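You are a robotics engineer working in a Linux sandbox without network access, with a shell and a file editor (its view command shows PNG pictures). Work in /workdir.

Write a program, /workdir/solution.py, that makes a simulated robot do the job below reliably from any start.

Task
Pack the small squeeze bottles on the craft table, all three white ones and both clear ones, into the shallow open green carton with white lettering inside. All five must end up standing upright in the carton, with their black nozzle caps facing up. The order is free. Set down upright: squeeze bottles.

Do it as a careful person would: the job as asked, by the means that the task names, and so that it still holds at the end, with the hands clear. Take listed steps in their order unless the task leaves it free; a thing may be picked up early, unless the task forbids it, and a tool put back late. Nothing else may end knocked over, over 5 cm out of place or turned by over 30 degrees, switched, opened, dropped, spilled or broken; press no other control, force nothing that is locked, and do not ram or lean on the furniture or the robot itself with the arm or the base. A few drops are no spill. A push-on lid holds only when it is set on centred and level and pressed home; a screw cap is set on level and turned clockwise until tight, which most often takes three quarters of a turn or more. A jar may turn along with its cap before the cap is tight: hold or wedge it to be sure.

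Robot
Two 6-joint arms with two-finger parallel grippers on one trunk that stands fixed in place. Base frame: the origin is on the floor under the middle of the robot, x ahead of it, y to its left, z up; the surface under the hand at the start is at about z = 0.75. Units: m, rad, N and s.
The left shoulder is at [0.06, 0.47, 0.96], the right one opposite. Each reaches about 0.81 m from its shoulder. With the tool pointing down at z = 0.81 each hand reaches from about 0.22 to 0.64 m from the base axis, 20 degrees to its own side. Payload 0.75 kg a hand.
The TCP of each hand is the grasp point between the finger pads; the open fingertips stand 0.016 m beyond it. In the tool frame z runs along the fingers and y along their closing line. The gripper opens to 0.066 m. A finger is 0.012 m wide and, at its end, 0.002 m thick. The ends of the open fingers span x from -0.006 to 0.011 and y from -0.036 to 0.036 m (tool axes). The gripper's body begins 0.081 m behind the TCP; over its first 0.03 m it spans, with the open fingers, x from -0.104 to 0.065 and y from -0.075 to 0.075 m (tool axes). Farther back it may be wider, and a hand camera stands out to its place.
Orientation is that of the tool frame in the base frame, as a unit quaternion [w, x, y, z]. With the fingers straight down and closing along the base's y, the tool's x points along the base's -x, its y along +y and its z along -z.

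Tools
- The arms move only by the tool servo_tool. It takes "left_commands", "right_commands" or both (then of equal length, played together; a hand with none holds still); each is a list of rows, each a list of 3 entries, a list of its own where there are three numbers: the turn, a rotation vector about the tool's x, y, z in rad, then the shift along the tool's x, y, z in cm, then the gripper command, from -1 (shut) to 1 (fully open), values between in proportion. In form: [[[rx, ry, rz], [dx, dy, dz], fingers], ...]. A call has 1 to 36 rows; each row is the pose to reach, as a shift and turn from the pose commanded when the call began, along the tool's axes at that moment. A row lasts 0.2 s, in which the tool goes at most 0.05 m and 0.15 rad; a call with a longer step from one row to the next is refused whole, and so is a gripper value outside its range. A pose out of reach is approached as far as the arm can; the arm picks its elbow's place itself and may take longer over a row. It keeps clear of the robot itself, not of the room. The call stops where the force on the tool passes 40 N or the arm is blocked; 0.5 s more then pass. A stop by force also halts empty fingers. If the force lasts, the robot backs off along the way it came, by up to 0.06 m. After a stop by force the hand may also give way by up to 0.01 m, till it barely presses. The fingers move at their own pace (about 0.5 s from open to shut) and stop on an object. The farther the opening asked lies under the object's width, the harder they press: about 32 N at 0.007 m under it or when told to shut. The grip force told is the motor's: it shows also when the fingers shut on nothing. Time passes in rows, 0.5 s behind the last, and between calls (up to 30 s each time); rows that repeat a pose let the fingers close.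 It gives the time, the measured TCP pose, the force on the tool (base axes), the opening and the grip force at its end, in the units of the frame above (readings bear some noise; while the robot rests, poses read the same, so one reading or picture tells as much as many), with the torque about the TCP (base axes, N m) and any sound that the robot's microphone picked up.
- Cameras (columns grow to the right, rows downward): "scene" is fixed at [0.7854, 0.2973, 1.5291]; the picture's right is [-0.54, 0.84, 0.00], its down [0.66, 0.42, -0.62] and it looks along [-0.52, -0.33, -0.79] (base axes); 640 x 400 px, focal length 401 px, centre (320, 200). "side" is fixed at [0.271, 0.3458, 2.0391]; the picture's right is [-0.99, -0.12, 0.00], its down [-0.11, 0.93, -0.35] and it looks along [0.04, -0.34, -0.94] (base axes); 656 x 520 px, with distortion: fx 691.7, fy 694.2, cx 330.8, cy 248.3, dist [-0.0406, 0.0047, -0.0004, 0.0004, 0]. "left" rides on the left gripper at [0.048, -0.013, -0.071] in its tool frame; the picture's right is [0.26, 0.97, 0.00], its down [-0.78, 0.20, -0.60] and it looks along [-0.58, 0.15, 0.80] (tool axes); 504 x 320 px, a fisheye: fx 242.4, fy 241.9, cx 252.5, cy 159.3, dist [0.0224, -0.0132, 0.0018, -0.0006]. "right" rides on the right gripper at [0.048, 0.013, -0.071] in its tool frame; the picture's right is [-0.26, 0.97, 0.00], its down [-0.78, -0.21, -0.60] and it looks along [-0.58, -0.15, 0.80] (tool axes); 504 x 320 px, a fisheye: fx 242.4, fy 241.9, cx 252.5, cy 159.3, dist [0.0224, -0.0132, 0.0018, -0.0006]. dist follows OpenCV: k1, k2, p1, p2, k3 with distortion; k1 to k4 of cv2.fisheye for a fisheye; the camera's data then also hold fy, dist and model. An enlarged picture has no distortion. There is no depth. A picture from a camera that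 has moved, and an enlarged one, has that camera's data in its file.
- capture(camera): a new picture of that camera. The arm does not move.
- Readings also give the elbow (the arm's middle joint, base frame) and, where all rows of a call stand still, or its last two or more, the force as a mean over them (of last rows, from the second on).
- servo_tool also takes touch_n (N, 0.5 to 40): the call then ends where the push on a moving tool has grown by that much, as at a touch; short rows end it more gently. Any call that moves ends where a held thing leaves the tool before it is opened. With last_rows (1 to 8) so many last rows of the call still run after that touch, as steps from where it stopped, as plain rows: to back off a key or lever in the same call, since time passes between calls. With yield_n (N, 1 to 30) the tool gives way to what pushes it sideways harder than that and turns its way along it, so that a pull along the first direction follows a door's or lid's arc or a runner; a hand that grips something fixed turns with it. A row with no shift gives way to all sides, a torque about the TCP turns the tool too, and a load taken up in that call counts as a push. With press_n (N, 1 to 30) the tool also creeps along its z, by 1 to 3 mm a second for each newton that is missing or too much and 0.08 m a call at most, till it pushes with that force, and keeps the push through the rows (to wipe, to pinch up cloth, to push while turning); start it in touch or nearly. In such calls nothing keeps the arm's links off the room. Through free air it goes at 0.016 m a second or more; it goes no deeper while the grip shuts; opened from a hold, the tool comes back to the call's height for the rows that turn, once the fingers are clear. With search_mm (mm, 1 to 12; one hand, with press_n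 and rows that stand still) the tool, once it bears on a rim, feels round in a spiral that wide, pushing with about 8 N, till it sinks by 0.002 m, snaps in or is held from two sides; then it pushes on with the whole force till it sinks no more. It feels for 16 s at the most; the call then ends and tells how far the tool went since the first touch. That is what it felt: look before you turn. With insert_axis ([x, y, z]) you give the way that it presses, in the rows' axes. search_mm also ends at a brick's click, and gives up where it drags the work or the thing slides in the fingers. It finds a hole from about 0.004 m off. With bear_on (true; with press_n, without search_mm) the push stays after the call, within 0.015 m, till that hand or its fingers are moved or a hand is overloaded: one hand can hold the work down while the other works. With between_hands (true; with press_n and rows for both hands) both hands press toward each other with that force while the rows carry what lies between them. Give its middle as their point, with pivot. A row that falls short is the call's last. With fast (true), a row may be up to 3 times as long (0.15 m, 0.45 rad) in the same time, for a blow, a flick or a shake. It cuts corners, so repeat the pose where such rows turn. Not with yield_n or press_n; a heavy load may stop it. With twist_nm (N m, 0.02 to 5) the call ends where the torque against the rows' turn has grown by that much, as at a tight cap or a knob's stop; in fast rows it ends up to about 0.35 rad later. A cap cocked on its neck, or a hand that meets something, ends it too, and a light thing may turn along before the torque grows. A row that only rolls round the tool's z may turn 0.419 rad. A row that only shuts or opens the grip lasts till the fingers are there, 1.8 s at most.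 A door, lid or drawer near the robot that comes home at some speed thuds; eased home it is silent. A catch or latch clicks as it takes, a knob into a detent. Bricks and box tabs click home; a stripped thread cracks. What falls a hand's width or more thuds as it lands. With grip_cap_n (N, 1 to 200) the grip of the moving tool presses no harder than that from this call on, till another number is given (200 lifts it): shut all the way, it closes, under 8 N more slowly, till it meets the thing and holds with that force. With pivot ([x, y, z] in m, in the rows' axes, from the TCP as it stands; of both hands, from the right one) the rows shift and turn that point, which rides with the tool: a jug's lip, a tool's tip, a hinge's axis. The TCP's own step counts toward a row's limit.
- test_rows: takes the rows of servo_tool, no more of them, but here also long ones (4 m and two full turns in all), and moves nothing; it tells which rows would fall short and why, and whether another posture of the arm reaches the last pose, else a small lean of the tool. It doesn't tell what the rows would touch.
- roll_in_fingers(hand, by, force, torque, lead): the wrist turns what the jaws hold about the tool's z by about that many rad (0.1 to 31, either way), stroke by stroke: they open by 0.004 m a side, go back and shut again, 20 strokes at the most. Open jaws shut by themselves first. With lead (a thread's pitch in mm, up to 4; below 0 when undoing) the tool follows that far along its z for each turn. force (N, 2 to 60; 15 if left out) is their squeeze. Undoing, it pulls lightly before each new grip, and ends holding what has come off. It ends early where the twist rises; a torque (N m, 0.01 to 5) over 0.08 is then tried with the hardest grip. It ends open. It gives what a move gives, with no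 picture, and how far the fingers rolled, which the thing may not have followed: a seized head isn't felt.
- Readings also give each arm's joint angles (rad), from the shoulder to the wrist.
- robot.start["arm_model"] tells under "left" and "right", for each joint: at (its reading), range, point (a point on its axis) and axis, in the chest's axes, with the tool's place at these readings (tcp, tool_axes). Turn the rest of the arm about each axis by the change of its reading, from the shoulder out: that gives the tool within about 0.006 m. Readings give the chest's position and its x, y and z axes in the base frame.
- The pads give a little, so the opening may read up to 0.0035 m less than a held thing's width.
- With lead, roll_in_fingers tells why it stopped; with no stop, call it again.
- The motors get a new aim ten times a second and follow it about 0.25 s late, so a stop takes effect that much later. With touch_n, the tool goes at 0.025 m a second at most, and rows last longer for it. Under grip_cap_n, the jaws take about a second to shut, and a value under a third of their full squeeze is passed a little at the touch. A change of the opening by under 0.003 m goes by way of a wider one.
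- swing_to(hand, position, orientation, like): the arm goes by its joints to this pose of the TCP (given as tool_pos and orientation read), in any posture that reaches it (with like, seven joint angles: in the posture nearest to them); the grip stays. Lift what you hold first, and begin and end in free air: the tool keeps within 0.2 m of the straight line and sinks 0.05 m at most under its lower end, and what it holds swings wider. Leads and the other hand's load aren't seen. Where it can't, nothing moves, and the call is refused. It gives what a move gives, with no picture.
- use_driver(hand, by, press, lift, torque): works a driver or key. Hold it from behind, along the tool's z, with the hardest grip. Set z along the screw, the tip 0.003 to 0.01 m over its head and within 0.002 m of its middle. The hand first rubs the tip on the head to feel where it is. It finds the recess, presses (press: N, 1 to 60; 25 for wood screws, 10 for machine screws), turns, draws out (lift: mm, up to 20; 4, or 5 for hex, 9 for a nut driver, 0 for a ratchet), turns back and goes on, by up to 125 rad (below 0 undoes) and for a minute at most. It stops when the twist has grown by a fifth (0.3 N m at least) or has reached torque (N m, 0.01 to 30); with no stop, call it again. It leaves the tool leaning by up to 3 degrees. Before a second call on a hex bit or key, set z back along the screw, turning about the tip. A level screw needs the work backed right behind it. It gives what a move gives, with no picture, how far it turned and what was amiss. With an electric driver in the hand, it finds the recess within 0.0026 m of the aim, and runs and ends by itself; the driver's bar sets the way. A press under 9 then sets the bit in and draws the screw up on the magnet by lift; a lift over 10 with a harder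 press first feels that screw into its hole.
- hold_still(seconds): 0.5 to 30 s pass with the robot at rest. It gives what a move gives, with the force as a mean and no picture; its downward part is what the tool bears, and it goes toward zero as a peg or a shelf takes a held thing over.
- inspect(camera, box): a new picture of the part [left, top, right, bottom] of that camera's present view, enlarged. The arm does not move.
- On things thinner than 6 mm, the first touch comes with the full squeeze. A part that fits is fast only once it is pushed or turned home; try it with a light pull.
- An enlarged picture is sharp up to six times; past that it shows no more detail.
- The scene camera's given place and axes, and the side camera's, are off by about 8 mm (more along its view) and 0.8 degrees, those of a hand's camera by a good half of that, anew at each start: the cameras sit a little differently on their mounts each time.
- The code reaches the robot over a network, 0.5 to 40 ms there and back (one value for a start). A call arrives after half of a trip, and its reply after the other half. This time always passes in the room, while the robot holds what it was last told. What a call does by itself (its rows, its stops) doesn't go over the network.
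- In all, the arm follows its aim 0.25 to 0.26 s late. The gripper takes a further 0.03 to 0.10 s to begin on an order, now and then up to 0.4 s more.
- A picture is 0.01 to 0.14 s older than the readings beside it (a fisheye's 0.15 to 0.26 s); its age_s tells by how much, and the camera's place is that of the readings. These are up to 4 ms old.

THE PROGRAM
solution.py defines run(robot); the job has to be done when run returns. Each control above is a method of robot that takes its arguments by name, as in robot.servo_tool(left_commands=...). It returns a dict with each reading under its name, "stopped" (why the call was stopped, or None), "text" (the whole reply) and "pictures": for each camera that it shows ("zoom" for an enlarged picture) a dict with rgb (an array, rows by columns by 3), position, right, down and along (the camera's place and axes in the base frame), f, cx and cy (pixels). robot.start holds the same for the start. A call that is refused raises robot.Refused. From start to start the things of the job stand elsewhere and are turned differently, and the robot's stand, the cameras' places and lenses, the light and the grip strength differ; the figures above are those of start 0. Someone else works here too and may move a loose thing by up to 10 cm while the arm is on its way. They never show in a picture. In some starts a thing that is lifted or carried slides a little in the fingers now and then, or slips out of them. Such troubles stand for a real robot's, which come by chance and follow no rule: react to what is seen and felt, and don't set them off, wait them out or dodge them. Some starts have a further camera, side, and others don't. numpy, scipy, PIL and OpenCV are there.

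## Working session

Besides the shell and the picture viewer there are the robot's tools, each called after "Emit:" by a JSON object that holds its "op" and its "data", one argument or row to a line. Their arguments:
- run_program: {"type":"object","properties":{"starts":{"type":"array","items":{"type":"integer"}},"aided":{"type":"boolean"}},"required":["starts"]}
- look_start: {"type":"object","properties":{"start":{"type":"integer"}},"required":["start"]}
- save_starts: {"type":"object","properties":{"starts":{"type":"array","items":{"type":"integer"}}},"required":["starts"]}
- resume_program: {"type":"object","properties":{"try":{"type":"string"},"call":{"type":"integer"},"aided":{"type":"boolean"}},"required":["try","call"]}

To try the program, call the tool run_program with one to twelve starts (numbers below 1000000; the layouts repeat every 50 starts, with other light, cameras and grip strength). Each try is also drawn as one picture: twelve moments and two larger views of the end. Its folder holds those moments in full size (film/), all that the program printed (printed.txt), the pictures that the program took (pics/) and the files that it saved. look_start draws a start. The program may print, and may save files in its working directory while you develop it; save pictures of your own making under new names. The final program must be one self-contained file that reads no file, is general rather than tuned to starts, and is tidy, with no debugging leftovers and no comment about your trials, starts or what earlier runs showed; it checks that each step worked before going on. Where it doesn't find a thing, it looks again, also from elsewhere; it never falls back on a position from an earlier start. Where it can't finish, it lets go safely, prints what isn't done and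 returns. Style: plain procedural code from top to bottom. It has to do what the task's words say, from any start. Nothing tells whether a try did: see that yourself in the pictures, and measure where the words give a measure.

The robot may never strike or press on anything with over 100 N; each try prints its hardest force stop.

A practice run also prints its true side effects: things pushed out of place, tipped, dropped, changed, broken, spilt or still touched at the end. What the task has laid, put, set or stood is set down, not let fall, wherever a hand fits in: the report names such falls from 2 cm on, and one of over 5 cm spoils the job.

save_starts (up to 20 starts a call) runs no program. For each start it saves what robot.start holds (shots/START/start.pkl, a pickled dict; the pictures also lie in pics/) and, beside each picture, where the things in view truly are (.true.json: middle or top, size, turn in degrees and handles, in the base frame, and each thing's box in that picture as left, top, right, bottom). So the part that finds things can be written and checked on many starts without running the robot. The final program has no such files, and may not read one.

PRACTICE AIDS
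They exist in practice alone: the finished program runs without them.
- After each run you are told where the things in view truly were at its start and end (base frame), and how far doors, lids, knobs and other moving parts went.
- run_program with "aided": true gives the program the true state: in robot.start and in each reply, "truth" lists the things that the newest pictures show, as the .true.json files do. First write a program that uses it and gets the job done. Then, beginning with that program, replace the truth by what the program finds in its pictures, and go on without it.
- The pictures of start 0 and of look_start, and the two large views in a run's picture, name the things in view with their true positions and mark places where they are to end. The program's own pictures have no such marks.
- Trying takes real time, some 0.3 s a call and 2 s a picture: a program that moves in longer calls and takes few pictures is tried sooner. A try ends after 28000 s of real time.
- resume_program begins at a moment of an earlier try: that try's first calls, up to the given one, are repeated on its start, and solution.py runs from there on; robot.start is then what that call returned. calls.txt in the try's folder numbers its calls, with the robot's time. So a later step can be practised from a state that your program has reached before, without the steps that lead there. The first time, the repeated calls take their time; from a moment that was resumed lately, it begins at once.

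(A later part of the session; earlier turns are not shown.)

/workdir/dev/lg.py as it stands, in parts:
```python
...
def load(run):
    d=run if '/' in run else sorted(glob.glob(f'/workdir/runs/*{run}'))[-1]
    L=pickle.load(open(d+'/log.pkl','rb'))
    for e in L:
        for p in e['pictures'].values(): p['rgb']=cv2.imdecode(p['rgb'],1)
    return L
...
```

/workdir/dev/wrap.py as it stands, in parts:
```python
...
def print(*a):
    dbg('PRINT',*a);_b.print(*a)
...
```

```bash
cd /workdir && cat dev/see.py && cat dev/wrap.py && cat dev/lg.py dev/mont.py lay.py
```

```text
import itertools,functools,cv2,numpy as np
from scipy import ndimage
from scipy.optimize import least_squares
from v2 import unit,turn,turn_between,climb,project,sample,UP,COLLAR,TABLE,FLOOR,RIM,CARTON,carried
np.set_printoptions(precision=4, suppress=True, linewidth=200)

# Outline of a bottle (mm, degrees): radius, height, rounding, direction of the edge's normal, part.
LOWER, CAP, UPPER, NOZZLE, BODY = range(5)
CONTOUR = np.array([(r / 1e3, z / 1e3, q / 1e3, np.radians(90 + side * (a - 90)), part) for r, z, q, a, part in [
    (11.5, 81, 0, 0, CAP), (11.5, 85, 0, 0, CAP), (11.5, 89, 0, 0, CAP), (11.5, 90, 4.4, 30, CAP), (11.5, 90, 4.4, 50, CAP),
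    (5.3, 104, 0, 8, NOZZLE), (4.8, 110, 0, 8, NOZZLE), (3.2, 117, 0, 12, NOZZLE), (18, 65, 13, 15, BODY),
    *[(18, z, 0, 0, BODY) for z in (8, 20, 32, 44, 54, 62)], *[(18, 2.2, 2.2, a, BODY) for a in (-30, -55, -78)]]
    for side in (1, -1)]).T
ARCS = np.array([(0.01135, 0.078, np.radians(a), 1, LOWER) for a in range(-66, 67, 22)]
                + [(0.0069, 0.0945, np.radians(a), -1, UPPER) for a in range(-50, 51, 25)]).T
PART = np.r_[CONTOUR[4], ARCS[4]]

def develop(picture):
    rgb=picture['rgb']
    if rgb.ndim<3: rgb=cv2.imdecode(rgb,1)
    raw=rgb
    rgb = cv2.GaussianBlur(rgb.astype(np.float32), (0, 0), 0.6)
    red, green = rgb[..., 0], rgb[..., 1]
    dy, dx = np.gradient(rgb, axis=(0, 1))
    flow = cv2.GaussianBlur(np.stack([dx * dx - dy * dy, 2 * dx * dy, dx * dx + dy * dy], 2).sum(3), (0, 0), 0.7)
    return dict(picture, rgb=raw, smooth=rgb, light=np.log(rgb.mean(2) + 15), green=100 * (green - red) / np.percentile(rgb.mean(2), 75), bright=np.clip(5*rgb.mean(2) / np.percentile(rgb.mean(2), 75)-2,0,1).astype(np.float32),
                flow=flow[..., :2] / (flow[..., 2:] + 12))

def bottle_outline(cam, feet, axes):
    axes = np.broadcast_to(axes, feet.shape)
    eye = cam["position"] - feet
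    height = (eye * axes).sum(1, keepdims=True)
    front = eye - height * axes
    away = np.linalg.norm(front, axis=1, keepdims=True) + 1e-6
    frame = np.stack([front / away, np.cross(axes, front / away), axes], 1)
    r, z, q, a, _ = CONTOUR
    rise = np.arctan2(height - z, away)
    normals = np.stack([np.minimum(r / away, 1) * (np.cos(a) * np.cos(rise)) ** 2 - np.sin(a) * np.sin(rise),
                        np.cos(a) + 0 * rise, np.sin(a) * np.cos(rise)], -1)
    points = z[:, None] * UP + (r - q)[:, None] * unit(normals * [1, 1, 0]) + q[:, None] * normals
    r, z, a, sign, _ = ARCS
    rim = np.stack([r * np.cos(a), r * np.sin(a), z], -1) + 0 * feet[:, None]
    out = sign[:, None] * unit(np.stack([(height - z) * np.cos(a), (height - z) * np.sin(a), r - away * np.cos(a)], -1))
    points, normals = feet[:, None] + np.concatenate([points, rim], 1) @ frame, np.concatenate([normals, out], 1) @ frame
    pixels = project(cam, points)
    return pixels, unit(project(cam, points + 0.001 * normals) - pixels)

def agreement(cam, pixels, normals):
    flow = sample(cam["flow"], pixels)
    return flow[..., 0] * (normals[..., 0] ** 2 - normals[..., 1] ** 2) + 2 * flow[..., 1] * normals[..., 0] * normals[..., 1]

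def features(cam, feet, axes, reach):
    pixels, normals = bottle_outline(cam, feet, axes)
    step = np.nan_to_num(np.tanh((sample(cam["light"], pixels + reach * normals) - sample(cam["light"], pixels - reach * normals)) / 0.5))
    agree = np.nan_to_num(agreement(cam, pixels, normals))
    return np.stack([step[:, PART == k].mean(1) for k in (LOWER, CAP, UPPER)]+[agree[:,PART==k].mean(1) for k in range(5)],1)

def bottle_score(cam, feet, axes, reach):
    F=features(cam,feet,axes,reach)
    return F@[0.15,0.15,0.15,0,0.1,0,0.05,0.25]+0.15*np.minimum(F[:,0],F[:,2])

def show(cam,foot,axis,k=2,im=None):
    if im is None: im=cv2.resize((255*(cam['rgb']/255.)**0.7).astype(np.uint8),None,fx=k,fy=k,interpolation=cv2.INTER_CUBIC)
    uv,n=bottle_outline(cam,foot[None],axis)
    for q,m,t in zip(uv[0],n[0],PART.astype(int)):
        cv2.line(im,tuple((q*k).round().astype(int)),tuple(((q+3*m*(k<3))*k).round().astype(int)),[(255,0,0),(0,255,0),(0,255,255),(255,0,255),(0,0,255),(255,255,0)][t],1)
    return im

def snap(outline, strength, x, prior, reaches):
    for reach in reaches:
        pixels, normals = outline(x[None])
        t = np.arange(-reach, reach + 0.01, 0.25)
        found = strength(pixels + t[:, None, None] * normals, normals, 1)
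        best = t[found.argmax(0)]
        weight = np.clip(found.max(0), 0, 1) * (np.abs(best) < reach)
        edges = pixels + best[:, None] * normals

        def misfit(x):
            off = np.nan_to_num(((outline(x[None])[0] - edges) * normals).sum(-1)[0]) / (0.25 * reach)
            return np.r_[weight * off * (1 + off ** 2) ** -0.4, prior(x[None])[0]]

        x = least_squares(misfit, x, x_scale=0.01, max_nfev=8).x
    return x

def contrast(image, pixels, normals, reach):
    return np.nan_to_num(sample(image, pixels + reach * normals) - sample(image, pixels - reach * normals))

def bottle_edges(cam, pixels, normals, reach):
    step = contrast(cam["smooth"], pixels, normals, reach)
    return np.where(PART < NOZZLE, step.mean(-1), np.linalg.norm(step, axis=-1) / 1.7) / 20

def fit_bottle(cam, foot, axis, prior, icp=True):
    collar = foot + COLLAR * axis
    distance = np.linalg.norm(cam["position"] - collar)
    view = unit(cam["position"] - collar)
    side = unit(np.cross(axis, view))
    reach = np.clip(0.002 * cam["f"] / distance, 1, 3)

    def pose(x):
        axes = unit(axis + x[:, 3:] @ [side, np.cross(side, axis)])
        return collar + x[:, :3] @ [side, np.cross(view, side), view] - COLLAR * axes, axes

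    x, _ = climb(lambda x: bottle_score(cam, *pose(x), reach) - 0.004 * (prior(*pose(x)) ** 2).sum(1), np.zeros(5),
                 [0.0015, 0.0015, 0.04 * distance, 0.05, 0.05], 2 if icp else 5)
    if icp: x = snap(lambda x: bottle_outline(cam, *pose(x)), functools.partial(bottle_edges, cam), x,
             lambda x: prior(*pose(x)), (reach + 1, 2, 1.5))
    feet, axes = pose(x[None])
    return feet[0], axes[0], bottle_score(cam, feet, axes, reach)[0]

def standing(pivot, level, lean, drop):
    return lambda feet, axes: np.c_[axes[:, :2] / lean, (((feet - pivot) * axes).sum(1) + pivot[2] - level) / drop]

def bottles_near(cam, foot, axis, radius, rise, prior, count=3, icp=True):
    steps = np.arange(-radius, radius + 1e-4, 0.002)
    across = np.array(list(itertools.product(steps, steps, (-rise, 0, rise))))
    feet = foot + across @ turn_between(UP, axis).T
    reach = np.clip(0.002 * cam["f"] / np.linalg.norm(cam["position"] - foot - COLLAR * axis), 1, 5)
    scores = bottle_score(cam, feet, axis, reach)
    pixels = project(cam, feet + COLLAR * axis)
    fits = []
    for _ in range(count):
        best = scores.argmax()
        fits.append(fit_bottle(cam, feet[best], axis, prior, icp))
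        scores = np.where(np.linalg.norm(pixels - pixels[best], axis=1) < 3 * reach, -1, scores)
    return fits

def find_bottles(cam, prior, middle=(0.45, 0), half=(0.36, 0.6), level=TABLE, floor=0.4, count=12):
    x, y = np.meshgrid(*[np.arange(m - h, m + h, 0.0025) for m, h in zip(middle, half)], indexing="ij")
    feet = np.stack([x, y, 0 * x + level], -1).reshape(-1, 3)
    toward = unit((cam["position"] - feet) * [1, 1, 0])
    cap, nozzle, shoulder = sample(cam["light"], project(cam, np.stack(
        [feet + r * toward + z * UP for r, z in ((0.011, 0.087), (0.004, 0.1), (0.017, 0.069))], 1))).T
    dark = (nozzle - cap > 0.1) & (shoulder - cap > 0.2)
    scores = np.zeros(len(feet))
    reach = np.clip(0.002 * cam["f"] / np.linalg.norm(cam["position"] - feet[dark], axis=1), 1, 4)
    scores[dark] = bottle_score(cam, feet[dark], UP, reach[:, None, None])
    peaks = np.flatnonzero((scores == ndimage.maximum_filter(scores.reshape(x.shape), 9).ravel()) & (scores > floor))
    return [fit_bottle(cam, feet[i], UP, prior)+(scores[i],feet[i]) for i in sorted(peaks, key=lambda i: -scores[i])[:count]]

from scipy.spatial.transform import Rotation
def in_carton(carton, local, z=FLOOR):
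    return np.array([carton[0], carton[1], z]) + local @ turn(carton[2] * UP)[:, :2].T

SIDES = np.array([(n + t * n[::-1], n) for n in np.array([(1, 0), (-1, 0), (0, 1), (0, -1)])
                  for t in np.linspace(-0.92, 0.92, 10 if n[0] else 14)]).transpose(1, 0, 2)

def carton_outline(cam, carton, pivot, x):
    rot = Rotation.from_rotvec(x[:, 3:]).as_matrix()
    frame = turn(carton[2] * UP).T @ rot
    middle = pivot + ((np.r_[carton[:2], TABLE] + x[:, :3] - pivot)[:, None] @ rot)
    eye = (cam["position"] - middle) @ frame.transpose(0, 2, 1)
    spots, out = SIDES[0] * CARTON, SIDES[1]
    facing = ((eye[..., :2] - spots) * out).sum(-1) > 0
    points = middle + spots @ frame[:, :2] + np.where(facing, 0, RIM - TABLE)[..., None] * frame[:, 2:]
    pixels = project(cam, points)
    along = unit(project(cam, points + 0.001 * (out[:, ::-1] * [-1, 1]) @ frame[:, :2]) - pixels)
    return pixels, along[..., ::-1] * [-1, 1]

def carton_edges(cam, pixels, normals, reach):
    return -contrast(cam["green"], pixels, normals, reach) * np.nan_to_num(sample(cam["bright"], pixels + (reach + 1) * normals)) / 15

def carton_score(cam, carton, pivot, x, reach):
    return np.tanh(carton_edges(cam, *carton_outline(cam, carton, pivot, x), reach) / 1.5).mean(1)

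def fit_carton(cam, carton, pivot, spread, grid):
    outline = functools.partial(carton_outline, cam, carton, pivot)
    reach = np.clip(0.005 * cam["f"] / np.linalg.norm(cam["position"] - in_carton(carton, np.zeros(2))), 2, 8)
    score = lambda x, reach: carton_score(cam, carton, pivot, x, reach) - 0.003 * ((x / spread) ** 2).sum(1)
    x = grid[score(grid, reach).argmax()]
    x, _ = climb(lambda x: score(x, 0.6 * reach), x, np.minimum(spread, [0.003] * 3 + [0.02] * 3), 2)
    x = snap(outline, functools.partial(carton_edges, cam), x, lambda x: x / spread, (reach, 0.5 * reach + 1, 2))
    return x, carton_score(cam, carton, pivot, x[None], 2)[0]

def mesh(*axes):
    return np.stack(np.meshgrid(*axes, indexing="ij"), -1).reshape(-1, len(axes))

def find_carton(cam):
    middles = mesh(np.arange(0.2, 0.8, 0.008), np.arange(-0.45, 0.45, 0.008), [FLOOR])
    ring = np.array([turn(a * UP)[0] * r for a in np.arange(0, 6.2, 0.4) for r in (0.03, 0.06)])
    green = (sample(cam["green"], project(cam, middles[:, None] + ring)) > 6).mean(1)
    middles = middles[green > 0.4 * green.max()]
    poses = np.array([(x, y, yaw) for x, y, _ in middles for yaw in np.radians(range(0, 180, 6))])
    best = poses[carton_score(cam, np.zeros(3), TABLE * UP, as_x(poses), 3).argmax()]
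    x, score = fit_carton(cam, best, np.r_[best[:2], TABLE], np.array([0.05, 0.05, 0.015, 1e-4, 1e-4, 0.3]), np.zeros((1, 6)))
    return np.r_[best[:2] + x[:2] @ turn(x[5] * UP)[:2, :2], best[2] - x[5]], score

def as_x(poses):
    c, s = np.cos(poses[:, 2]), np.sin(poses[:, 2])
    return np.c_[c * poses[:, 0] + s * poses[:, 1], -s * poses[:, 0] + c * poses[:, 1], 0 * poses, -poses[:, 2]]

def show_carton(cam,carton,pivot,x,k=1,im=None):
    if im is None: im=cv2.resize((255*(cam['rgb']/255.)**0.8).astype(np.uint8),None,fx=k,fy=k,interpolation=cv2.INTER_CUBIC)
    uv,n=carton_outline(cam,carton,pivot,x[None]);e=carton_edges(cam,uv,n,2)
    for q,m,t in zip(uv[0],n[0],e[0]):
        if np.abs(q).max()<2000: cv2.line(im,tuple((q*k).round().astype(int)),tuple(((q+5*m)*k).round().astype(int)),(0,0,255) if t>0.7 else (255,0,0),1)
    return im


# ---- dev wrapper
import pickle as _pk, builtins as _b, traceback as _tb, time as _tm
np.set_printoptions(precision=4, suppress=True, linewidth=200)
_LOG=[];_TXT=[];_NOW=[0.0]
def dbg(*a):
    _TXT.append('%6.1f #%d '%(_NOW[0],len(_LOG))+' '.join(('%.4g'%x if isinstance(x,float) else str(x)) for x in a))
def print(*a):
    dbg('PRINT',*a);_b.print(*a)
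class _P:
    def __init__(s,r): s._r=r;s.start=r.start;s.Refused=r.Refused;s.truth=r.start.get('truth')
    def __getattr__(s,n):
        def f(**k):
            r=getattr(s._r,n)(**k)
            _NOW[0]=r.get('time',_NOW[0])
            if r.get('truth') is not None: s.truth=r['truth']
            e=dict(r);e['call']=n;e['args']={a:(b[-1] if a.endswith('commands') else b) for a,b in k.items()}
            e['pictures']={c:{a:(b if a!='rgb' else cv2.imencode('.png',b)[1]) for a,b in p.items()} for c,p in r.get('pictures',{}).items()}
            _LOG.append(e)
            if r.get('stopped'): dbg('STOPPED',r['stopped'])
            return r
        return f
_run=run
def run(robot):
    e=dict(robot.start);e['call']='start';e['args']={};e['pictures']={c:{a:(b if a!='rgb' else cv2.imencode('.png',b)[1]) for a,b in p.items()} for c,p in e['pictures'].items()};_LOG.append(e)
    try: _run(_P(robot))
    except Exception:
        dbg(_tb.format_exc());_b.print(_tb.format_exc()[-600:])
    finally:
        _pk.dump(_LOG,open('log.pkl','wb'));open('dbg.txt','w').write('\n'.join(_TXT)+'\n')
import pickle,cv2,glob,numpy as np
np.set_printoptions(precision=4, suppress=True, linewidth=200)
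def load(run):
    d=run if '/' in run else sorted(glob.glob(f'/workdir/runs/*{run}'))[-1]
    L=pickle.load(open(d+'/log.pkl','rb'))
    for e in L:
        for p in e['pictures'].values(): p['rgb']=cv2.imdecode(p['rgb'],1)
    return L
STD=('time','left_','right_','chest','left joints','right joints')
def notes(L):
    for i,e in enumerate(L):
        x=[l for l in e['text'].split('\n') if not l.startswith(STD) and l!='taken' and 'times; it has' not in l]
        if x or e['stopped']: print(i+1,e.get('time'),e['call'],e['stopped'],' | '.join(x)[:260])
if __name__=='__main__':
    import sys; notes(load(sys.argv[1]))
import sys,numpy as np
from PIL import Image, ImageDraw
def mont(files,out,cols,w=None,h=None):
    ims=[Image.open(f).convert('RGB') if isinstance(f,str) else Image.fromarray(f) for f in files]
    w=w or ims[0].width; h=h or int(ims[0].height*w/ims[0].width)
    rows=(len(ims)+cols-1)//cols
    M=Image.new('RGB',(cols*w,rows*h))
    for i,im in enumerate(ims):
        s=min(w/im.width,h/im.height)
        im=im.resize((int(im.width*s),int(im.height*s)),Image.LANCZOS)
        if isinstance(files[i],str): ImageDraw.Draw(im).text((3,3),files[i].split('/')[-1],fill=(0,255,255))
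        M.paste(im,(i%cols*w,i//cols*h))
    M.save(out)
if __name__=='__main__':
    mont(sys.argv[4:],sys.argv[1],int(sys.argv[2]),int(sys.argv[3]))
import pickle,json,glob,sys,os
import numpy as np
def things(n):
    T={}
    for f in glob.glob(f'shots/{n}/pics/*.true.json'):
        for t in json.load(open(f))['things']:
            T[(t['name'],tuple(t['centre']))]=t
    return list(T.values())
if __name__=='__main__':
  for n in sorted(int(x) for x in os.listdir('shots')):
    s=pickle.load(open(f'shots/{n}/start.pkl','rb'))
    print(n,list(s['pictures']),s['left_tool_pos'],s['right_tool_pos'],s['chest position'],s['pictures']['scene']['position'],s['pictures']['scene']['f'], s['arm_model']['left']['point'][1])
    for t in sorted(things(n),key=lambda t:t['name']):
        if t['name'] in('nozzle cap','dial','bottle cap'): continue
        print('    ',t['name'],t['centre'],t.get('size'),t.get('yaw'),t.get('tilt'),t.get('foot_top_z'))
```

```bash
cd /workdir && cat t13.py t14.py t15.py t10.py dev/mkset.py; python3 - <<'E'
import pickle
s=pickle.load(open('shots/0/start.pkl','rb'))
print(s.keys()); print(s['arm_model'])
E
sed -n 1,60p runs/007_start5/dbg.txt | cut -c1-220
```

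```text
import sys,pickle,collections;sys.path.insert(0,'dev')
from see import *
from lay import things
from mont import mont
F=pickle.load(open('fixedset.pkl','rb'))
def cam_of(n,name): return develop(F[n]['cam'] if n<1000 else pickle.load(open(f'shots/{n-1000}/start.pkl','rb'))['pictures'][name])
ims=[]
def crop(n,name,foot,txt):
    cam=cam_of(n,name);u,v=project(cam,foot+0.06*UP).astype(int)
    im=cv2.copyMakeBorder(cam['rgb'],60,60,60,60,0)[v+20:v+100,u+20:u+100]
    im=cv2.resize((255*(im/255.)**0.8).astype(np.uint8),None,fx=2.5,fy=2.5,interpolation=cv2.INTER_CUBIC);cv2.putText(im,txt,(2,14),0,0.45,(0,255,255),1);ims.append(im)
for name in('scene','side'):
    out=pickle.load(open(f'f_{name}.pkl','rb'))
    G=collections.defaultdict(list)
    for o in out:G[o[0]].append(o)
    low=[];cnt=collections.Counter()
    for n,g in G.items():
        if not g[0][2]: continue
        best={}
        for o in g:
            if o[5]<22 and tuple(o[6]['centre']) not in best and o[3]>0.5: best[tuple(o[6]['centre'])]=o
        cnt[len(best),g[0][9]]+=1
        low+=[o for o in best.values() if o[3]<0.72]
    print(name,cnt)
    for o in sorted(low,key=lambda o:o[3])[:12]: crop(o[0],name,o[7],'T %d %.2f %.2f'%(o[0],o[3],o[4]))
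    seen=set()
    for o in sorted([o for o in out if o[5]>=22],key=lambda o:-o[3]):
        k=(o[1],tuple((o[7][:2]*20).round()))
        if k in seen: continue
        seen.add(k);crop(o[0],name,o[7],'F %d %.2f %.2f'%(o[0],o[3],o[4]))
        if len(seen)>=8:break
mont(ims,'m.png',10)
import sys,pickle,time;sys.path.insert(0,'dev')
from see import *
from lay import things
from mont import mont
F=pickle.load(open('fixedset.pkl','rb'))
name=sys.argv[1]
D=[(n,f['run'],f['cam'],f['truth']) for n,f in enumerate(F) if f['name']==name][::2]
del F
for n in range(20):
    s=pickle.load(open(f'shots/{n}/start.pkl','rb'));D.append((1000+n,'shot%d'%n,s['pictures'][name],things(n)))
out=[];t0=time.time();ims=[]
for n,run,cam,truth in D:
    C=[t for t in truth if 'carton' in t['name']]
    if not C: continue
    cam=develop(cam);c,sc=find_carton(cam);t=C[0]
    e=np.r_[1000*(c[:2]-t['centre'][:2]),(np.degrees(c[2])-t['yaw']+90)%180-90]
    out.append((run,n,e,sc,show_carton(cam,c,np.zeros(3),np.zeros(6))))
print(name,(time.time()-t0)/len(D))
import collections
G=collections.defaultdict(list)
for o in out:G[o[0]].append(o)
for r,g in G.items():
    E=np.array([o[2] for o in g]);m=np.median(E,0)
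    print(r,m.round(1),'dev',np.abs(E-m).max(0).round(1),'score',np.round([min(o[3] for o in g),max(o[3] for o in g)],2))
mont([o[4] for o in sorted(out,key=lambda o:o[3])[:6]],f'm_{name}.png',3)
import sys,pickle,time,collections;sys.path.insert(0,'dev')
from see import *
from mont import mont
S=pickle.load(open('handset.pkl','rb'))
G=collections.defaultdict(list)
for s in S:G[s['run'],s['cyc']].append(s)
kind=sys.argv[1];rng=np.random.default_rng(0);out=[];t0=time.time()
SP=np.array([0.02,0.02,0.005,0.05,0.05,0.04])
for k,g in G.items():
    H=[s for s in g if s['tag'][0]=='held'];A=[s for s in g if s['tag'][0]=='after']
    if len(H)<2 or not A: continue
    s={'after':A[0],'low':H[-1],'high':H[-2]}[kind]
    C=[t for t in s['truth'] if 'carton' in t['name']]
    if not C: continue
    true=np.r_[C[0]['centre'][:2],np.radians(C[0]['yaw'])]
    cam=develop(s['cam'])
    N=[t for t in s['truth'] if 'nozzle' in t['name']];B=[t for t in s['truth'] if 'squeeze' in t['name']]
    ref=H[-1]['pos']
    if not N: continue
    cap=np.array(min(N,key=lambda t:np.linalg.norm(np.array(t['centre'])-(s['pos'] if kind!='after' else ref)))['centre'])
    if kind=='after':
        f=max(bottles_near(cam,np.r_[cap[:2],FLOOR],UP,0.02,0.012,standing(s['pos'],FLOOR,0.07,0.005),2),key=lambda f:f[2])
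    else:
        loc=[np.array(H[0]['tag'][2].split('[')[j].split(']')[0].split(),float)/1000 for j in(1,2)]
        f=max(bottles_near(cam,s['pos']+s['rot']@loc[0],s['rot']@unit(loc[1]-loc[0]),0.01,0.005,lambda F,A:np.c_[(A-UP)/0.15,(F+0.05*A-s['pos'])/0.008],2),key=lambda f:f[2])
        ys,xs=np.mgrid[:320,:504]
        hull=cv2.convexHull(bottle_outline(cam,f[0][None],f[1])[0][0].astype(np.int32))
        m=cv2.dilate(cv2.fillConvexPoly(np.zeros((320,504),np.uint8),hull,1),np.ones((5,5)))
        cam['green'][m>0]=np.nan
    guess=true+rng.normal(0,[0.012,0.012,0.012])
    grid=mesh(*[np.arange(-0.044,0.045,0.004)]*2,[0],*[(-0.05,0,0.05)]*2,[0])
    x,sc=fit_carton(cam,guess,s['pos'],SP,grid)
    p=s['pos']+turn(x[3:])@(f[0]+0.1*f[1]-s['pos'])
    err=(p[:2]-(guess[:2]+x[:2]))-(cap[:2]-true[:2])
    out.append((k,1000*err,sc,x,f[2],show(cam,f[0],f[1],1,show_carton(cam,guess,s['pos'],x))[::-1,::-1].copy(),np.degrees(np.arccos(-s['rot'][2,2]))))
print(kind,len(out),(time.time()-t0)/len(out))
E=np.array([np.linalg.norm(o[1]) for o in out]);sc=np.array([o[2] for o in out])
print('err',np.percentile(E,[50,80,90,95,100]).round(1),'score',np.percentile(sc,[0,10,50]).round(2),'bottle',np.percentile([o[4] for o in out],[0,5,50]).round(2))
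W=sorted(out,key=lambda o:-np.linalg.norm(o[1]))[:8]
for o in W: print(o[0],o[1].round(1),o[2].round(2),o[3],o[6].round())
mont([o[5] for o in W+out[::20][:4]],f'm_{kind}.png',4)
    
import sys,pickle,time;sys.path.insert(0,'dev')
from see import *
from mont import mont
S=pickle.load(open('handset.pkl','rb'))
icp=int(sys.argv[1]);out=[];t0=time.time()
for n,s in enumerate(S):
    if s['tag'][0]!='look': continue
    B=[t for t in s['truth'] if 'squeeze' in t['name'] and t['centre'][2]<0.8]
    if not B: continue
    seen=np.array(s['tag'][2].split('[')[1].split(']')[0].split(),float)
    t=min(B,key=lambda t:np.linalg.norm(np.array(t['centre'])[:2]-seen[:2]));true=np.r_[t['centre'][:2],0.75]
    cam=develop(s['cam']);far=s['tag'][1]=='0.07'
    fits=bottles_near(cam,true,UP,0.04 if far else 0.02,0.015 if far else 0.008,standing(s['pos'],TABLE,0.07,0.005),2,icp)
    foot,axis,sc=max(fits,key=lambda f:f[2])
    fix=turn_between(axis,UP);f=s['pos']+fix@(foot-s['pos'])
    out.append((n,s['run'],s['cyc'],s['tag'][1],f-true,s['rot'].T@axis-s['rot'].T@UP,sc,foot,axis,'clear' in t['name']))
pickle.dump(out,open(f'o{icp}.pkl','wb'))
print('time',(time.time()-t0)/len(out))
for tag in('0.07','0.03','0'):
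    O=[o for o in out if o[3]==tag];E=np.array([o[4] for o in O])*1000;sc=np.array([o[6] for o in O])
    print(tag,'err xy pct',np.percentile(np.linalg.norm(E[:,:2],axis=1),[50,90,99,100]).round(1),'z',E[:,2].mean().round(1),E[:,2].std().round(1),'score',np.percentile(sc,[0,2,10,50]).round(2))
import collections
G=collections.defaultdict(list)
for o in out: G[o[1],o[2]].append(o)
for k in range(4):
    da=[np.degrees(np.linalg.norm(g[k][5]-np.median([o[5] for o in g],0))) for g in G.values() if len(g)==4]
    dp=[1000*np.linalg.norm((g[k][4]-np.median([o[4] for o in g],0))[:2]) for g in G.values() if len(g)==4]
    print('look',k,'axis dev',np.percentile(da,[50,90,99,100]).round(1),'pos dev',np.percentile(dp,[50,90,99,100]).round(1))
# collect hand pictures from aided runs with calibrated mounts, tool poses and truth
import sys,re,glob,pickle;sys.path.insert(0,'dev')
from lg import *
import v2
v2.dbg=lambda *a:None
from scipy.spatial.transform import Rotation
S=[];F=[]
for d in sorted(glob.glob('/workdir/runs/00[67]_start*')):
    L=load(d)
    class R: start=L[0]
    v2.arms.clear();v2.set_up(R)
    T=open(d+'/dbg.txt').read().split('\n')
    tags={}
    for l in T:
        m=re.search(r'#(\d+) (look|held) (\S+)',l)
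        if m: tags[int(m[1])-1]=(m[2],m[3],l)
    cyc=np.zeros(len(L),int)
    for l in T:
        m=re.search(r'#(\d+) plan',l)
        if m: cyc[int(m[1]):]+=1
    for i,e in enumerate(L):
        if 'left_tool_pos' in e: v2.read(e)
        for c,p in e['pictures'].items():
            p=dict(p,rgb=cv2.imencode('.png',p['rgb'])[1])
            if c in('left','right') and i>0:
                a=v2.arms[c]
                cam=v2.carried(dict(p,**a['mount']),a['pos'],a['rot'])
                S.append(dict(run=d[-11:],i=i,cyc=cyc[i],hand=c,cam=cam,pos=a['pos'],rot=a['rot'],width=a['width'],truth=e['truth'],tag=tags.get(i,('after',))))
            elif c in('scene','side'):
                F.append(dict(run=d[-11:],i=i,cyc=cyc[i],name=c,cam=p,truth=e['truth'],arms={h:(a['pos'],a['rot'],a['width']) for h,a in v2.arms.items()}))
pickle.dump(S,open('/workdir/handset.pkl','wb'));pickle.dump(F,open('/workdir/fixedset.pkl','wb'));print(len(S),len(F))
dict_keys(['stopped', 'text', 'time', 'left_tool_pos', 'left_orientation', 'left_wrist_force', 'left_wrist_torque', 'left_gripper_width', 'left_grasp_force', 'left_joint angles', 'left_elbow', 'right_tool_pos', 'right_orientation', 'right_wrist_force', 'right_wrist_torque', 'right_gripper_width', 'right_grasp_force', 'right_joint angles', 'right_elbow', 'chest position', 'chest axes', 'pictures', 'arm_model'])
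{'left': {'at': [1.0821, 0.48241, 0.0, 0.91246, 0.00052, 1.76121, 1.08088], 'range': [[-3.05433, 3.05433], [-1.81514, 1.22173], [0.0, 0.0], [0.03491, 3.10669], [-3.05433, 3.05433], [-1.8326, 2.19911], [-3.05433, 3.05433]], 'point': [[0.06, 0.47, -0.048], [0.06, 0.47, 0.0], [0.06, 0.47, 0.0], [0.1501, 0.3006, 0.2381], [0.2426, 0.1267, 0.2732], [0.2888, 0.0398, 0.2907], [0.288, 0.0411, 0.1859]], 'axis': [[0.0, 0.0, -1.0], [0.8829, 0.4695, 0.0], [0.0, 0.0, 0.0], [0.8829, 0.4695, 0.0], [-0.4623, 0.8693, -0.175], [0.883, 0.4694, -0.0006], [0.0073, -0.0125, 0.9999]], 'slides': [False, False, False, False, False, False, False], 'tcp': [0.2874, 0.0423, 0.0909], 'tool_axes': [[-1.0, 0.0005, 0.0065], [0.0005, 0.9999, 0.0125], [-0.0065, 0.0125, -0.9999]]}, 'right': {'at': [0.72204, 0.18239, 0.0, 1.43152, 0.00087, 1.53955, 0.7196], 'range': [[-3.05433, 3.05433], [-1.81514, 1.22173], [0.0, 0.0], [0.03491, 3.10669], [-3.05433, 3.05433], [-1.8326, 2.19911], [-3.05433, 3.05433]], 'point': [[0.06, -0.47, -0.0481], [0.06, -0.47, 0.0], [0.06, -0.47, 0.0], [0.1448, -0.3953, 0.2842], [0.2948, -0.2633, 0.2756], [0.3698, -0.1973, 0.2713], [0.3688, -0.198, 0.1665]], 'axis': [[0.0, 0.0, 1.0], [-0.6609, 0.7505, 0.0], [0.0, 0.0, 0.0], [-0.6609, 0.7505, 0.0], [0.7498, 0.6602, -0.0431], [-0.6608, 0.7505, 0.0008], [-0.0095, -0.0073, -0.9999]], 'slides': [False, False, False, False, False, False, False], 'tcp': [0.3679, -0.1987, 0.0716], 'tool_axes': [[-1.0, -0.0014, 0.0087], [-0.0015, 1.0, -0.0072], [-0.0087, -0.0073, -0.9999]]}}
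   0.0 #1 mount left [ 0.0054  0.0046 -0.0009] 0.6964626
   0.0 #1 mount right [-0.0021  0.0003  0.0023] 0.52200997
   2.0 #2 move left [0.2799 0.47   1.06   0.     0.    ] err [ 2.4 -1.   0.2] F [13.5 -0.7  6. ] w 0.066 0.2
   5.4 #3 move right [ 0.2799 -0.47    1.06    0.      0.    ] err [ 3.9 -0.3 -3.1] F [12.5  0.7  6.4] w 0.0658 0
   5.4 #5 truth [0.521  0.03   2.8972] [([0.352, -0.152, 0.794], 0, 0.75), ([0.357, 0.232, 0.794], 0, 0.75), ([0.397, -0.212, 0.794], 0, 0.75), ([0.325, 0.339, 0.794], 0, 0.75), ([0.318, 0.105, 0.794], 0, 0.75)]
   5.4 #5 plan 7.775 left [ 0.3524 -0.1541  0.8078 -1.3936  0.7854] [ 0.5984  0.0444  0.8318 -0.9299  0.7854]
  14.2 #7 move left [ 0.3317 -0.0387  0.975  -1.3936  0.7854] err [ 1.3  2.9 -0.3] F [-11.7  15.3  -3.1] w 0.06 0
  15.1 #8 move left [ 0.3317 -0.0387  0.925  -1.3936  0.7854] err [ 3.5 -2.1  6.6] F [ 1.7 -2.9  7.2] w 0.06 0.1
  15.1 #10 truth [0.521  0.03   2.8972] [([0.352, -0.152, 0.794], 0, 0.75), ([0.357, 0.232, 0.794], 0, 0.75), ([0.397, -0.212, 0.794], 0, 0.75), ([0.325, 0.339, 0.794], 0, 0.75), ([0.318, 0.105, 0.794], 0, 0.75)]
  16.2 #12 look 0.07 foot [ 0.3586 -0.1568  0.7542] axis [-2.1321  1.4041] 0.9167 tcp [ 0.3351 -0.0409  0.9307]
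  18.1 #13 move left [ 0.346  -0.1074  0.8597 -1.3936  0.7854] err [-0.4  4.5 -1.2] F [-10.2  17.6   4. ] w 0.06 0.1
  19.1 #15 look 0.03 foot [ 0.3557 -0.1527  0.7543] axis [-1.3304  0.5283] 0.8763 tcp [ 0.3457 -0.1032  0.8581]
  20.3 #16 move left [ 0.3509 -0.1374  0.8346 -1.3936  0.7854] err [ 0.3  4.6 -2.1] F [-12.1  20.3   5.1] w 0.06 0.2
  21.3 #18 look 0 foot [ 0.3553 -0.1524  0.7538] axis [-0.8257  0.8919] 0.8358 tcp [ 0.3514 -0.1333  0.8327]
  22.4 #19 move left [ 0.3545 -0.1578  0.8134 -1.3936  0.7854] err [ 2.3  4.5 -2.7] F [-13.1  23.    5.5] w 0.06 0.1
  23.4 #21 look 0 foot [ 0.3553 -0.1531  0.7541] axis [-0.587   2.6833] 0.611 tcp [ 0.3572 -0.1545  0.8107]
  25.3 #22 move left [ 0.3349 -0.048   0.925  -1.3936  0.7854] err [  1.4  -1.6 -18.4] F [ 10.8 -18.   -5.6] w 0.06 0.1
  26.2 #23 move left [ 0.3349 -0.048   0.975  -1.3936  0.7854] err [ -1.    1.7 -25.3] F [-2.1  0.6 -9.2] w 0.06 0
  30.5 #24 move left [0.2799 0.47   1.06   0.     0.    ] err [-1.1  0.  -4.3] F [ -4.9  -2.  -10. ] w 0.0661 0.1
  30.5 #26 truth [0.521  0.03   2.8972] [([0.352, -0.152, 0.794], 0, 0.75), ([0.357, 0.232, 0.794], 0, 0.75), ([0.397, -0.212, 0.794], 0, 0.75), ([0.325, 0.339, 0.794], 0, 0.75), ([0.318, 0.105, 0.794], 0, 0.75)]
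  30.5 #26 plan 7.775 left [ 0.3524 -0.1541  0.8078 -1.3936  0.7854] [ 0.5984  0.0444  0.8318 -0.9299  0.7854]
  39.4 #28 move left [ 0.3317 -0.0387  0.975  -1.3936  0.7854] err [-0.7  5.6 -0.8] F [-9.6 14.8 -0.6] w 0.0599 0.1
  40.3 #29 move left [ 0.3317 -0.0387  0.925  -1.3936  0.7854] err [0.6 1.9 5.1] F [ 2.1 -3.   6.3] w 0.0599 0
  40.3 #31 truth [0.521  0.03   2.8972] [([0.352, -0.152, 0.794], 0, 0.75), ([0.357, 0.232, 0.794], 0, 0.75), ([0.397, -0.212, 0.794], 0, 0.75), ([0.325, 0.339, 0.794], 0, 0.75), ([0.318, 0.105, 0.794], 0, 0.75)]
  41.4 #33 look 0.07 foot [ 0.3543 -0.1537  0.7505] axis [-0.5026 -0.4257] 0.9293 tcp [ 0.3323 -0.0365  0.9292]
  43.3 #34 move left [ 0.3449 -0.1079  0.8582 -1.3936  0.7854] err [ 0.6  4.5 -0.9] F [-9.9 18.   3.7] w 0.0599 0.1
  44.3 #36 look 0.03 foot [ 0.3544 -0.153   0.7538] axis [-0.5155  0.829 ] 0.8889 tcp [ 0.3462 -0.1047  0.8572]
  45.5 #37 move left [ 0.3491 -0.1363  0.8334 -1.3936  0.7854] err [1.9 4.6 0.1] F [-12.9  21.    4.4] w 0.0599 0
  46.5 #39 look 0 foot [ 0.3545 -0.1586  0.7535] axis [0.2562 2.1293] 0.8535 tcp [ 0.3512 -0.1321  0.8337]
  47.8 #40 move left [ 0.353  -0.1631  0.8109 -1.3936  0.7854] err [ 2.3  4.9 -1.3] F [-13.8  23.7   6.3] w 0.0599 0.1
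  48.8 #42 look 0 foot [ 0.3589 -0.1523  0.7541] axis [-4.467   1.9507] 0.5814 tcp [ 0.3554 -0.1587  0.8095]
  50.8 #43 move left [ 0.3329 -0.0509  0.925  -1.3936  0.7854] err [  0.6   0.2 -20.1] F [ 10.3 -17.3  -6.6] w 0.0599 0
  51.7 #44 move left [ 0.3329 -0.0509  0.975  -1.3936  0.7854] err [ -0.4   3.4 -27.3] F [-0.9  0.9 -9.7] w 0.0599 0.1
  56.1 #45 move left [0.2799 0.47   1.06   0.     0.    ] err [-1.4  0.4 -2.2] F [ -6.4  -0.9 -10.5] w 0.0659 0.2
  56.1 #47 truth [0.521  0.03   2.8972] [([0.352, -0.152, 0.794], 0, 0.75), ([0.357, 0.232, 0.794], 0, 0.75), ([0.397, -0.212, 0.794], 0, 0.75), ([0.325, 0.339, 0.794], 0, 0.75), ([0.318, 0.105, 0.794], 0, 0.75)]
  56.1 #47 plan 7.775 left [ 0.3524 -0.1541  0.8078 -1.3936  0.7854] [ 0.5984  0.0444  0.8318 -0.9299  0.7854]
  65.0 #49 move left [ 0.3317 -0.0387  0.975  -1.3936  0.7854] err [-0.4  4.5 -0.9] F [-10.7  15.4   0. ] w 0.0602 0
  66.2 #50 move left [ 0.3317 -0.0387  0.925  -1.3936  0.7854] err [0.2 0.3 6.7] F [ 2.5 -4.3  6.4] w 0.0602 0.1
  66.2 #52 truth [0.521  0.03   2.8972] [([0.352, -0.152, 0.794], 0, 0.75), ([0.357, 0.232, 0.794], 0, 0.75), ([0.397, -0.212, 0.794], 0, 0.75), ([0.325, 0.339, 0.794], 0, 0.75), ([0.318, 0.105, 0.794], 0, 0.75)]
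  67.2 #54 look 0.07 foot [ 0.3522 -0.153   0.7498] axis [ 0.1271 -0.577 ] 0.92 tcp [ 0.3318 -0.038   0.9306]
  69.1 #55 move left [ 0.3441 -0.1075  0.8577 -1.3936  0.7854] err [-0.3  4.3 -0.4] F [-10.   17.8   5.1] w 0.0602 0
  70.1 #57 look 0.03 foot [ 0.3545 -0.1526  0.7534] axis [-0.709   0.0209] 0.8764 tcp [ 0.3439 -0.1037  0.8575]
  71.4 #58 move left [ 0.3504 -0.1376  0.8325 -1.3936  0.7854] err [ 2.5  4.3 -1.7] F [-12.1  20.2   4.6] w 0.0602 0
  72.4 #60 look 0 foot [ 0.3543 -0.1603  0.7541] axis [0.4843 3.051 ] 0.8332 tcp [ 0.3531 -0.1338  0.8309]
  73.4 #61 move left [ 0.3524 -0.1637  0.8134 -1.3936  0.7854] err [ 1.1  4.2 -1.7] F [-13.2  23.3   5.4] w 0.0602 0
  74.4 #63 look 0 foot [ 0.3562 -0.1621  0.7559] axis [-0.7455  6.1253] 0.7292 tcp [ 0.3537 -0.1601  0.8118]
  77.1 #64 move left [ 0.3524 -0.1637  0.8134 -1.3936  0.7854] err [ 0.4  2.3 -1.2] F [-5.2  8.   6.1] w 0.0318 18
  78.1 #66 held [30.8  3.5 45.7] [-16.8   0.3 -25.8] axis [-4.3076 10.0982] 0.7452 w 0.0318 footz 0.7578
  80.7 #67 move left [ 0.3524 -0.1637  0.975  -1.3936  0.7854] err [  0.3   2.8 -40.1] F [ -1.1   1.9 -10.3] w 0.0317 18.4
  84.0 #68 move left [ 0.5984  0.0444  0.975  -0.9299  0.7854] err [-1.1  1.2 -0.7] F [-26.7  18.3  -4.6] w 0.0317 18
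  84.0 #70 truth [0.521  0.03   2.8972] [([0.592, 0.051, 0.956], 2, 0.912), ([0.357, 0.232, 0.794], 0, 0.75), ([0.397, -0.212, 0.794], 0, 0.75), ([0.325, 0.339, 0.794], 0, 0.75), ([0.318, 0.105, 0.794], 0, 0.75)]
  85.1 #72 held [36.3  4.2 42.4] [-14.3   0.3 -27.1] axis [-7.1819  5.0335] 0.7638 w 0.0317 footz 0.9184
  85.9 #73 move left [ 0.5912  0.047   0.975  -0.9299  0.7854] err [  2.8   1.1 -18.4] F [ 22.7 -15.1   1.9] w 0.0317 18.4
  88.0 #74 move left [ 0.5912  0.047   0.8496 -0.9299  0.7854] err [ 1.5 -1.3  7.3] F [ 5.5 -2.9  5.9] w 0.0317 17.8
  88.8 #75 move left [ 0.5897  0.0483  0.8423 -0.9299  0.7854] err [ 1.  -1.3  6.9] F [ 3.2 -3.   5.4] w 0.0317 17.4
  89.8 #77 held [35.6  4.2 42.8] [-14.4   0.3 -27.1] axis [-7.7085  6.1681] 0.737 w 0.0317 footz 0.7929
  90.8 #78 move left [ 0.5897  0.0483  0.8353 -0.9299  0.7854] err [ 0.2 -1.1  4.3] F [-2.3  0.7  4.8] w 0.0317 17.9
  90.8 #78 down 8.7 foot [0.5962 0.0456 0.7842]
  91.7 #79 move left [ 0.5897  0.0483  0.8283 -0.9299  0.7854] err [ 1.2 -1.4  7.8] F [-5.   2.1  6.4] w 0.0317 17.8
  91.7 #79 down 3.5 foot [0.5972 0.0453 0.7807]
```

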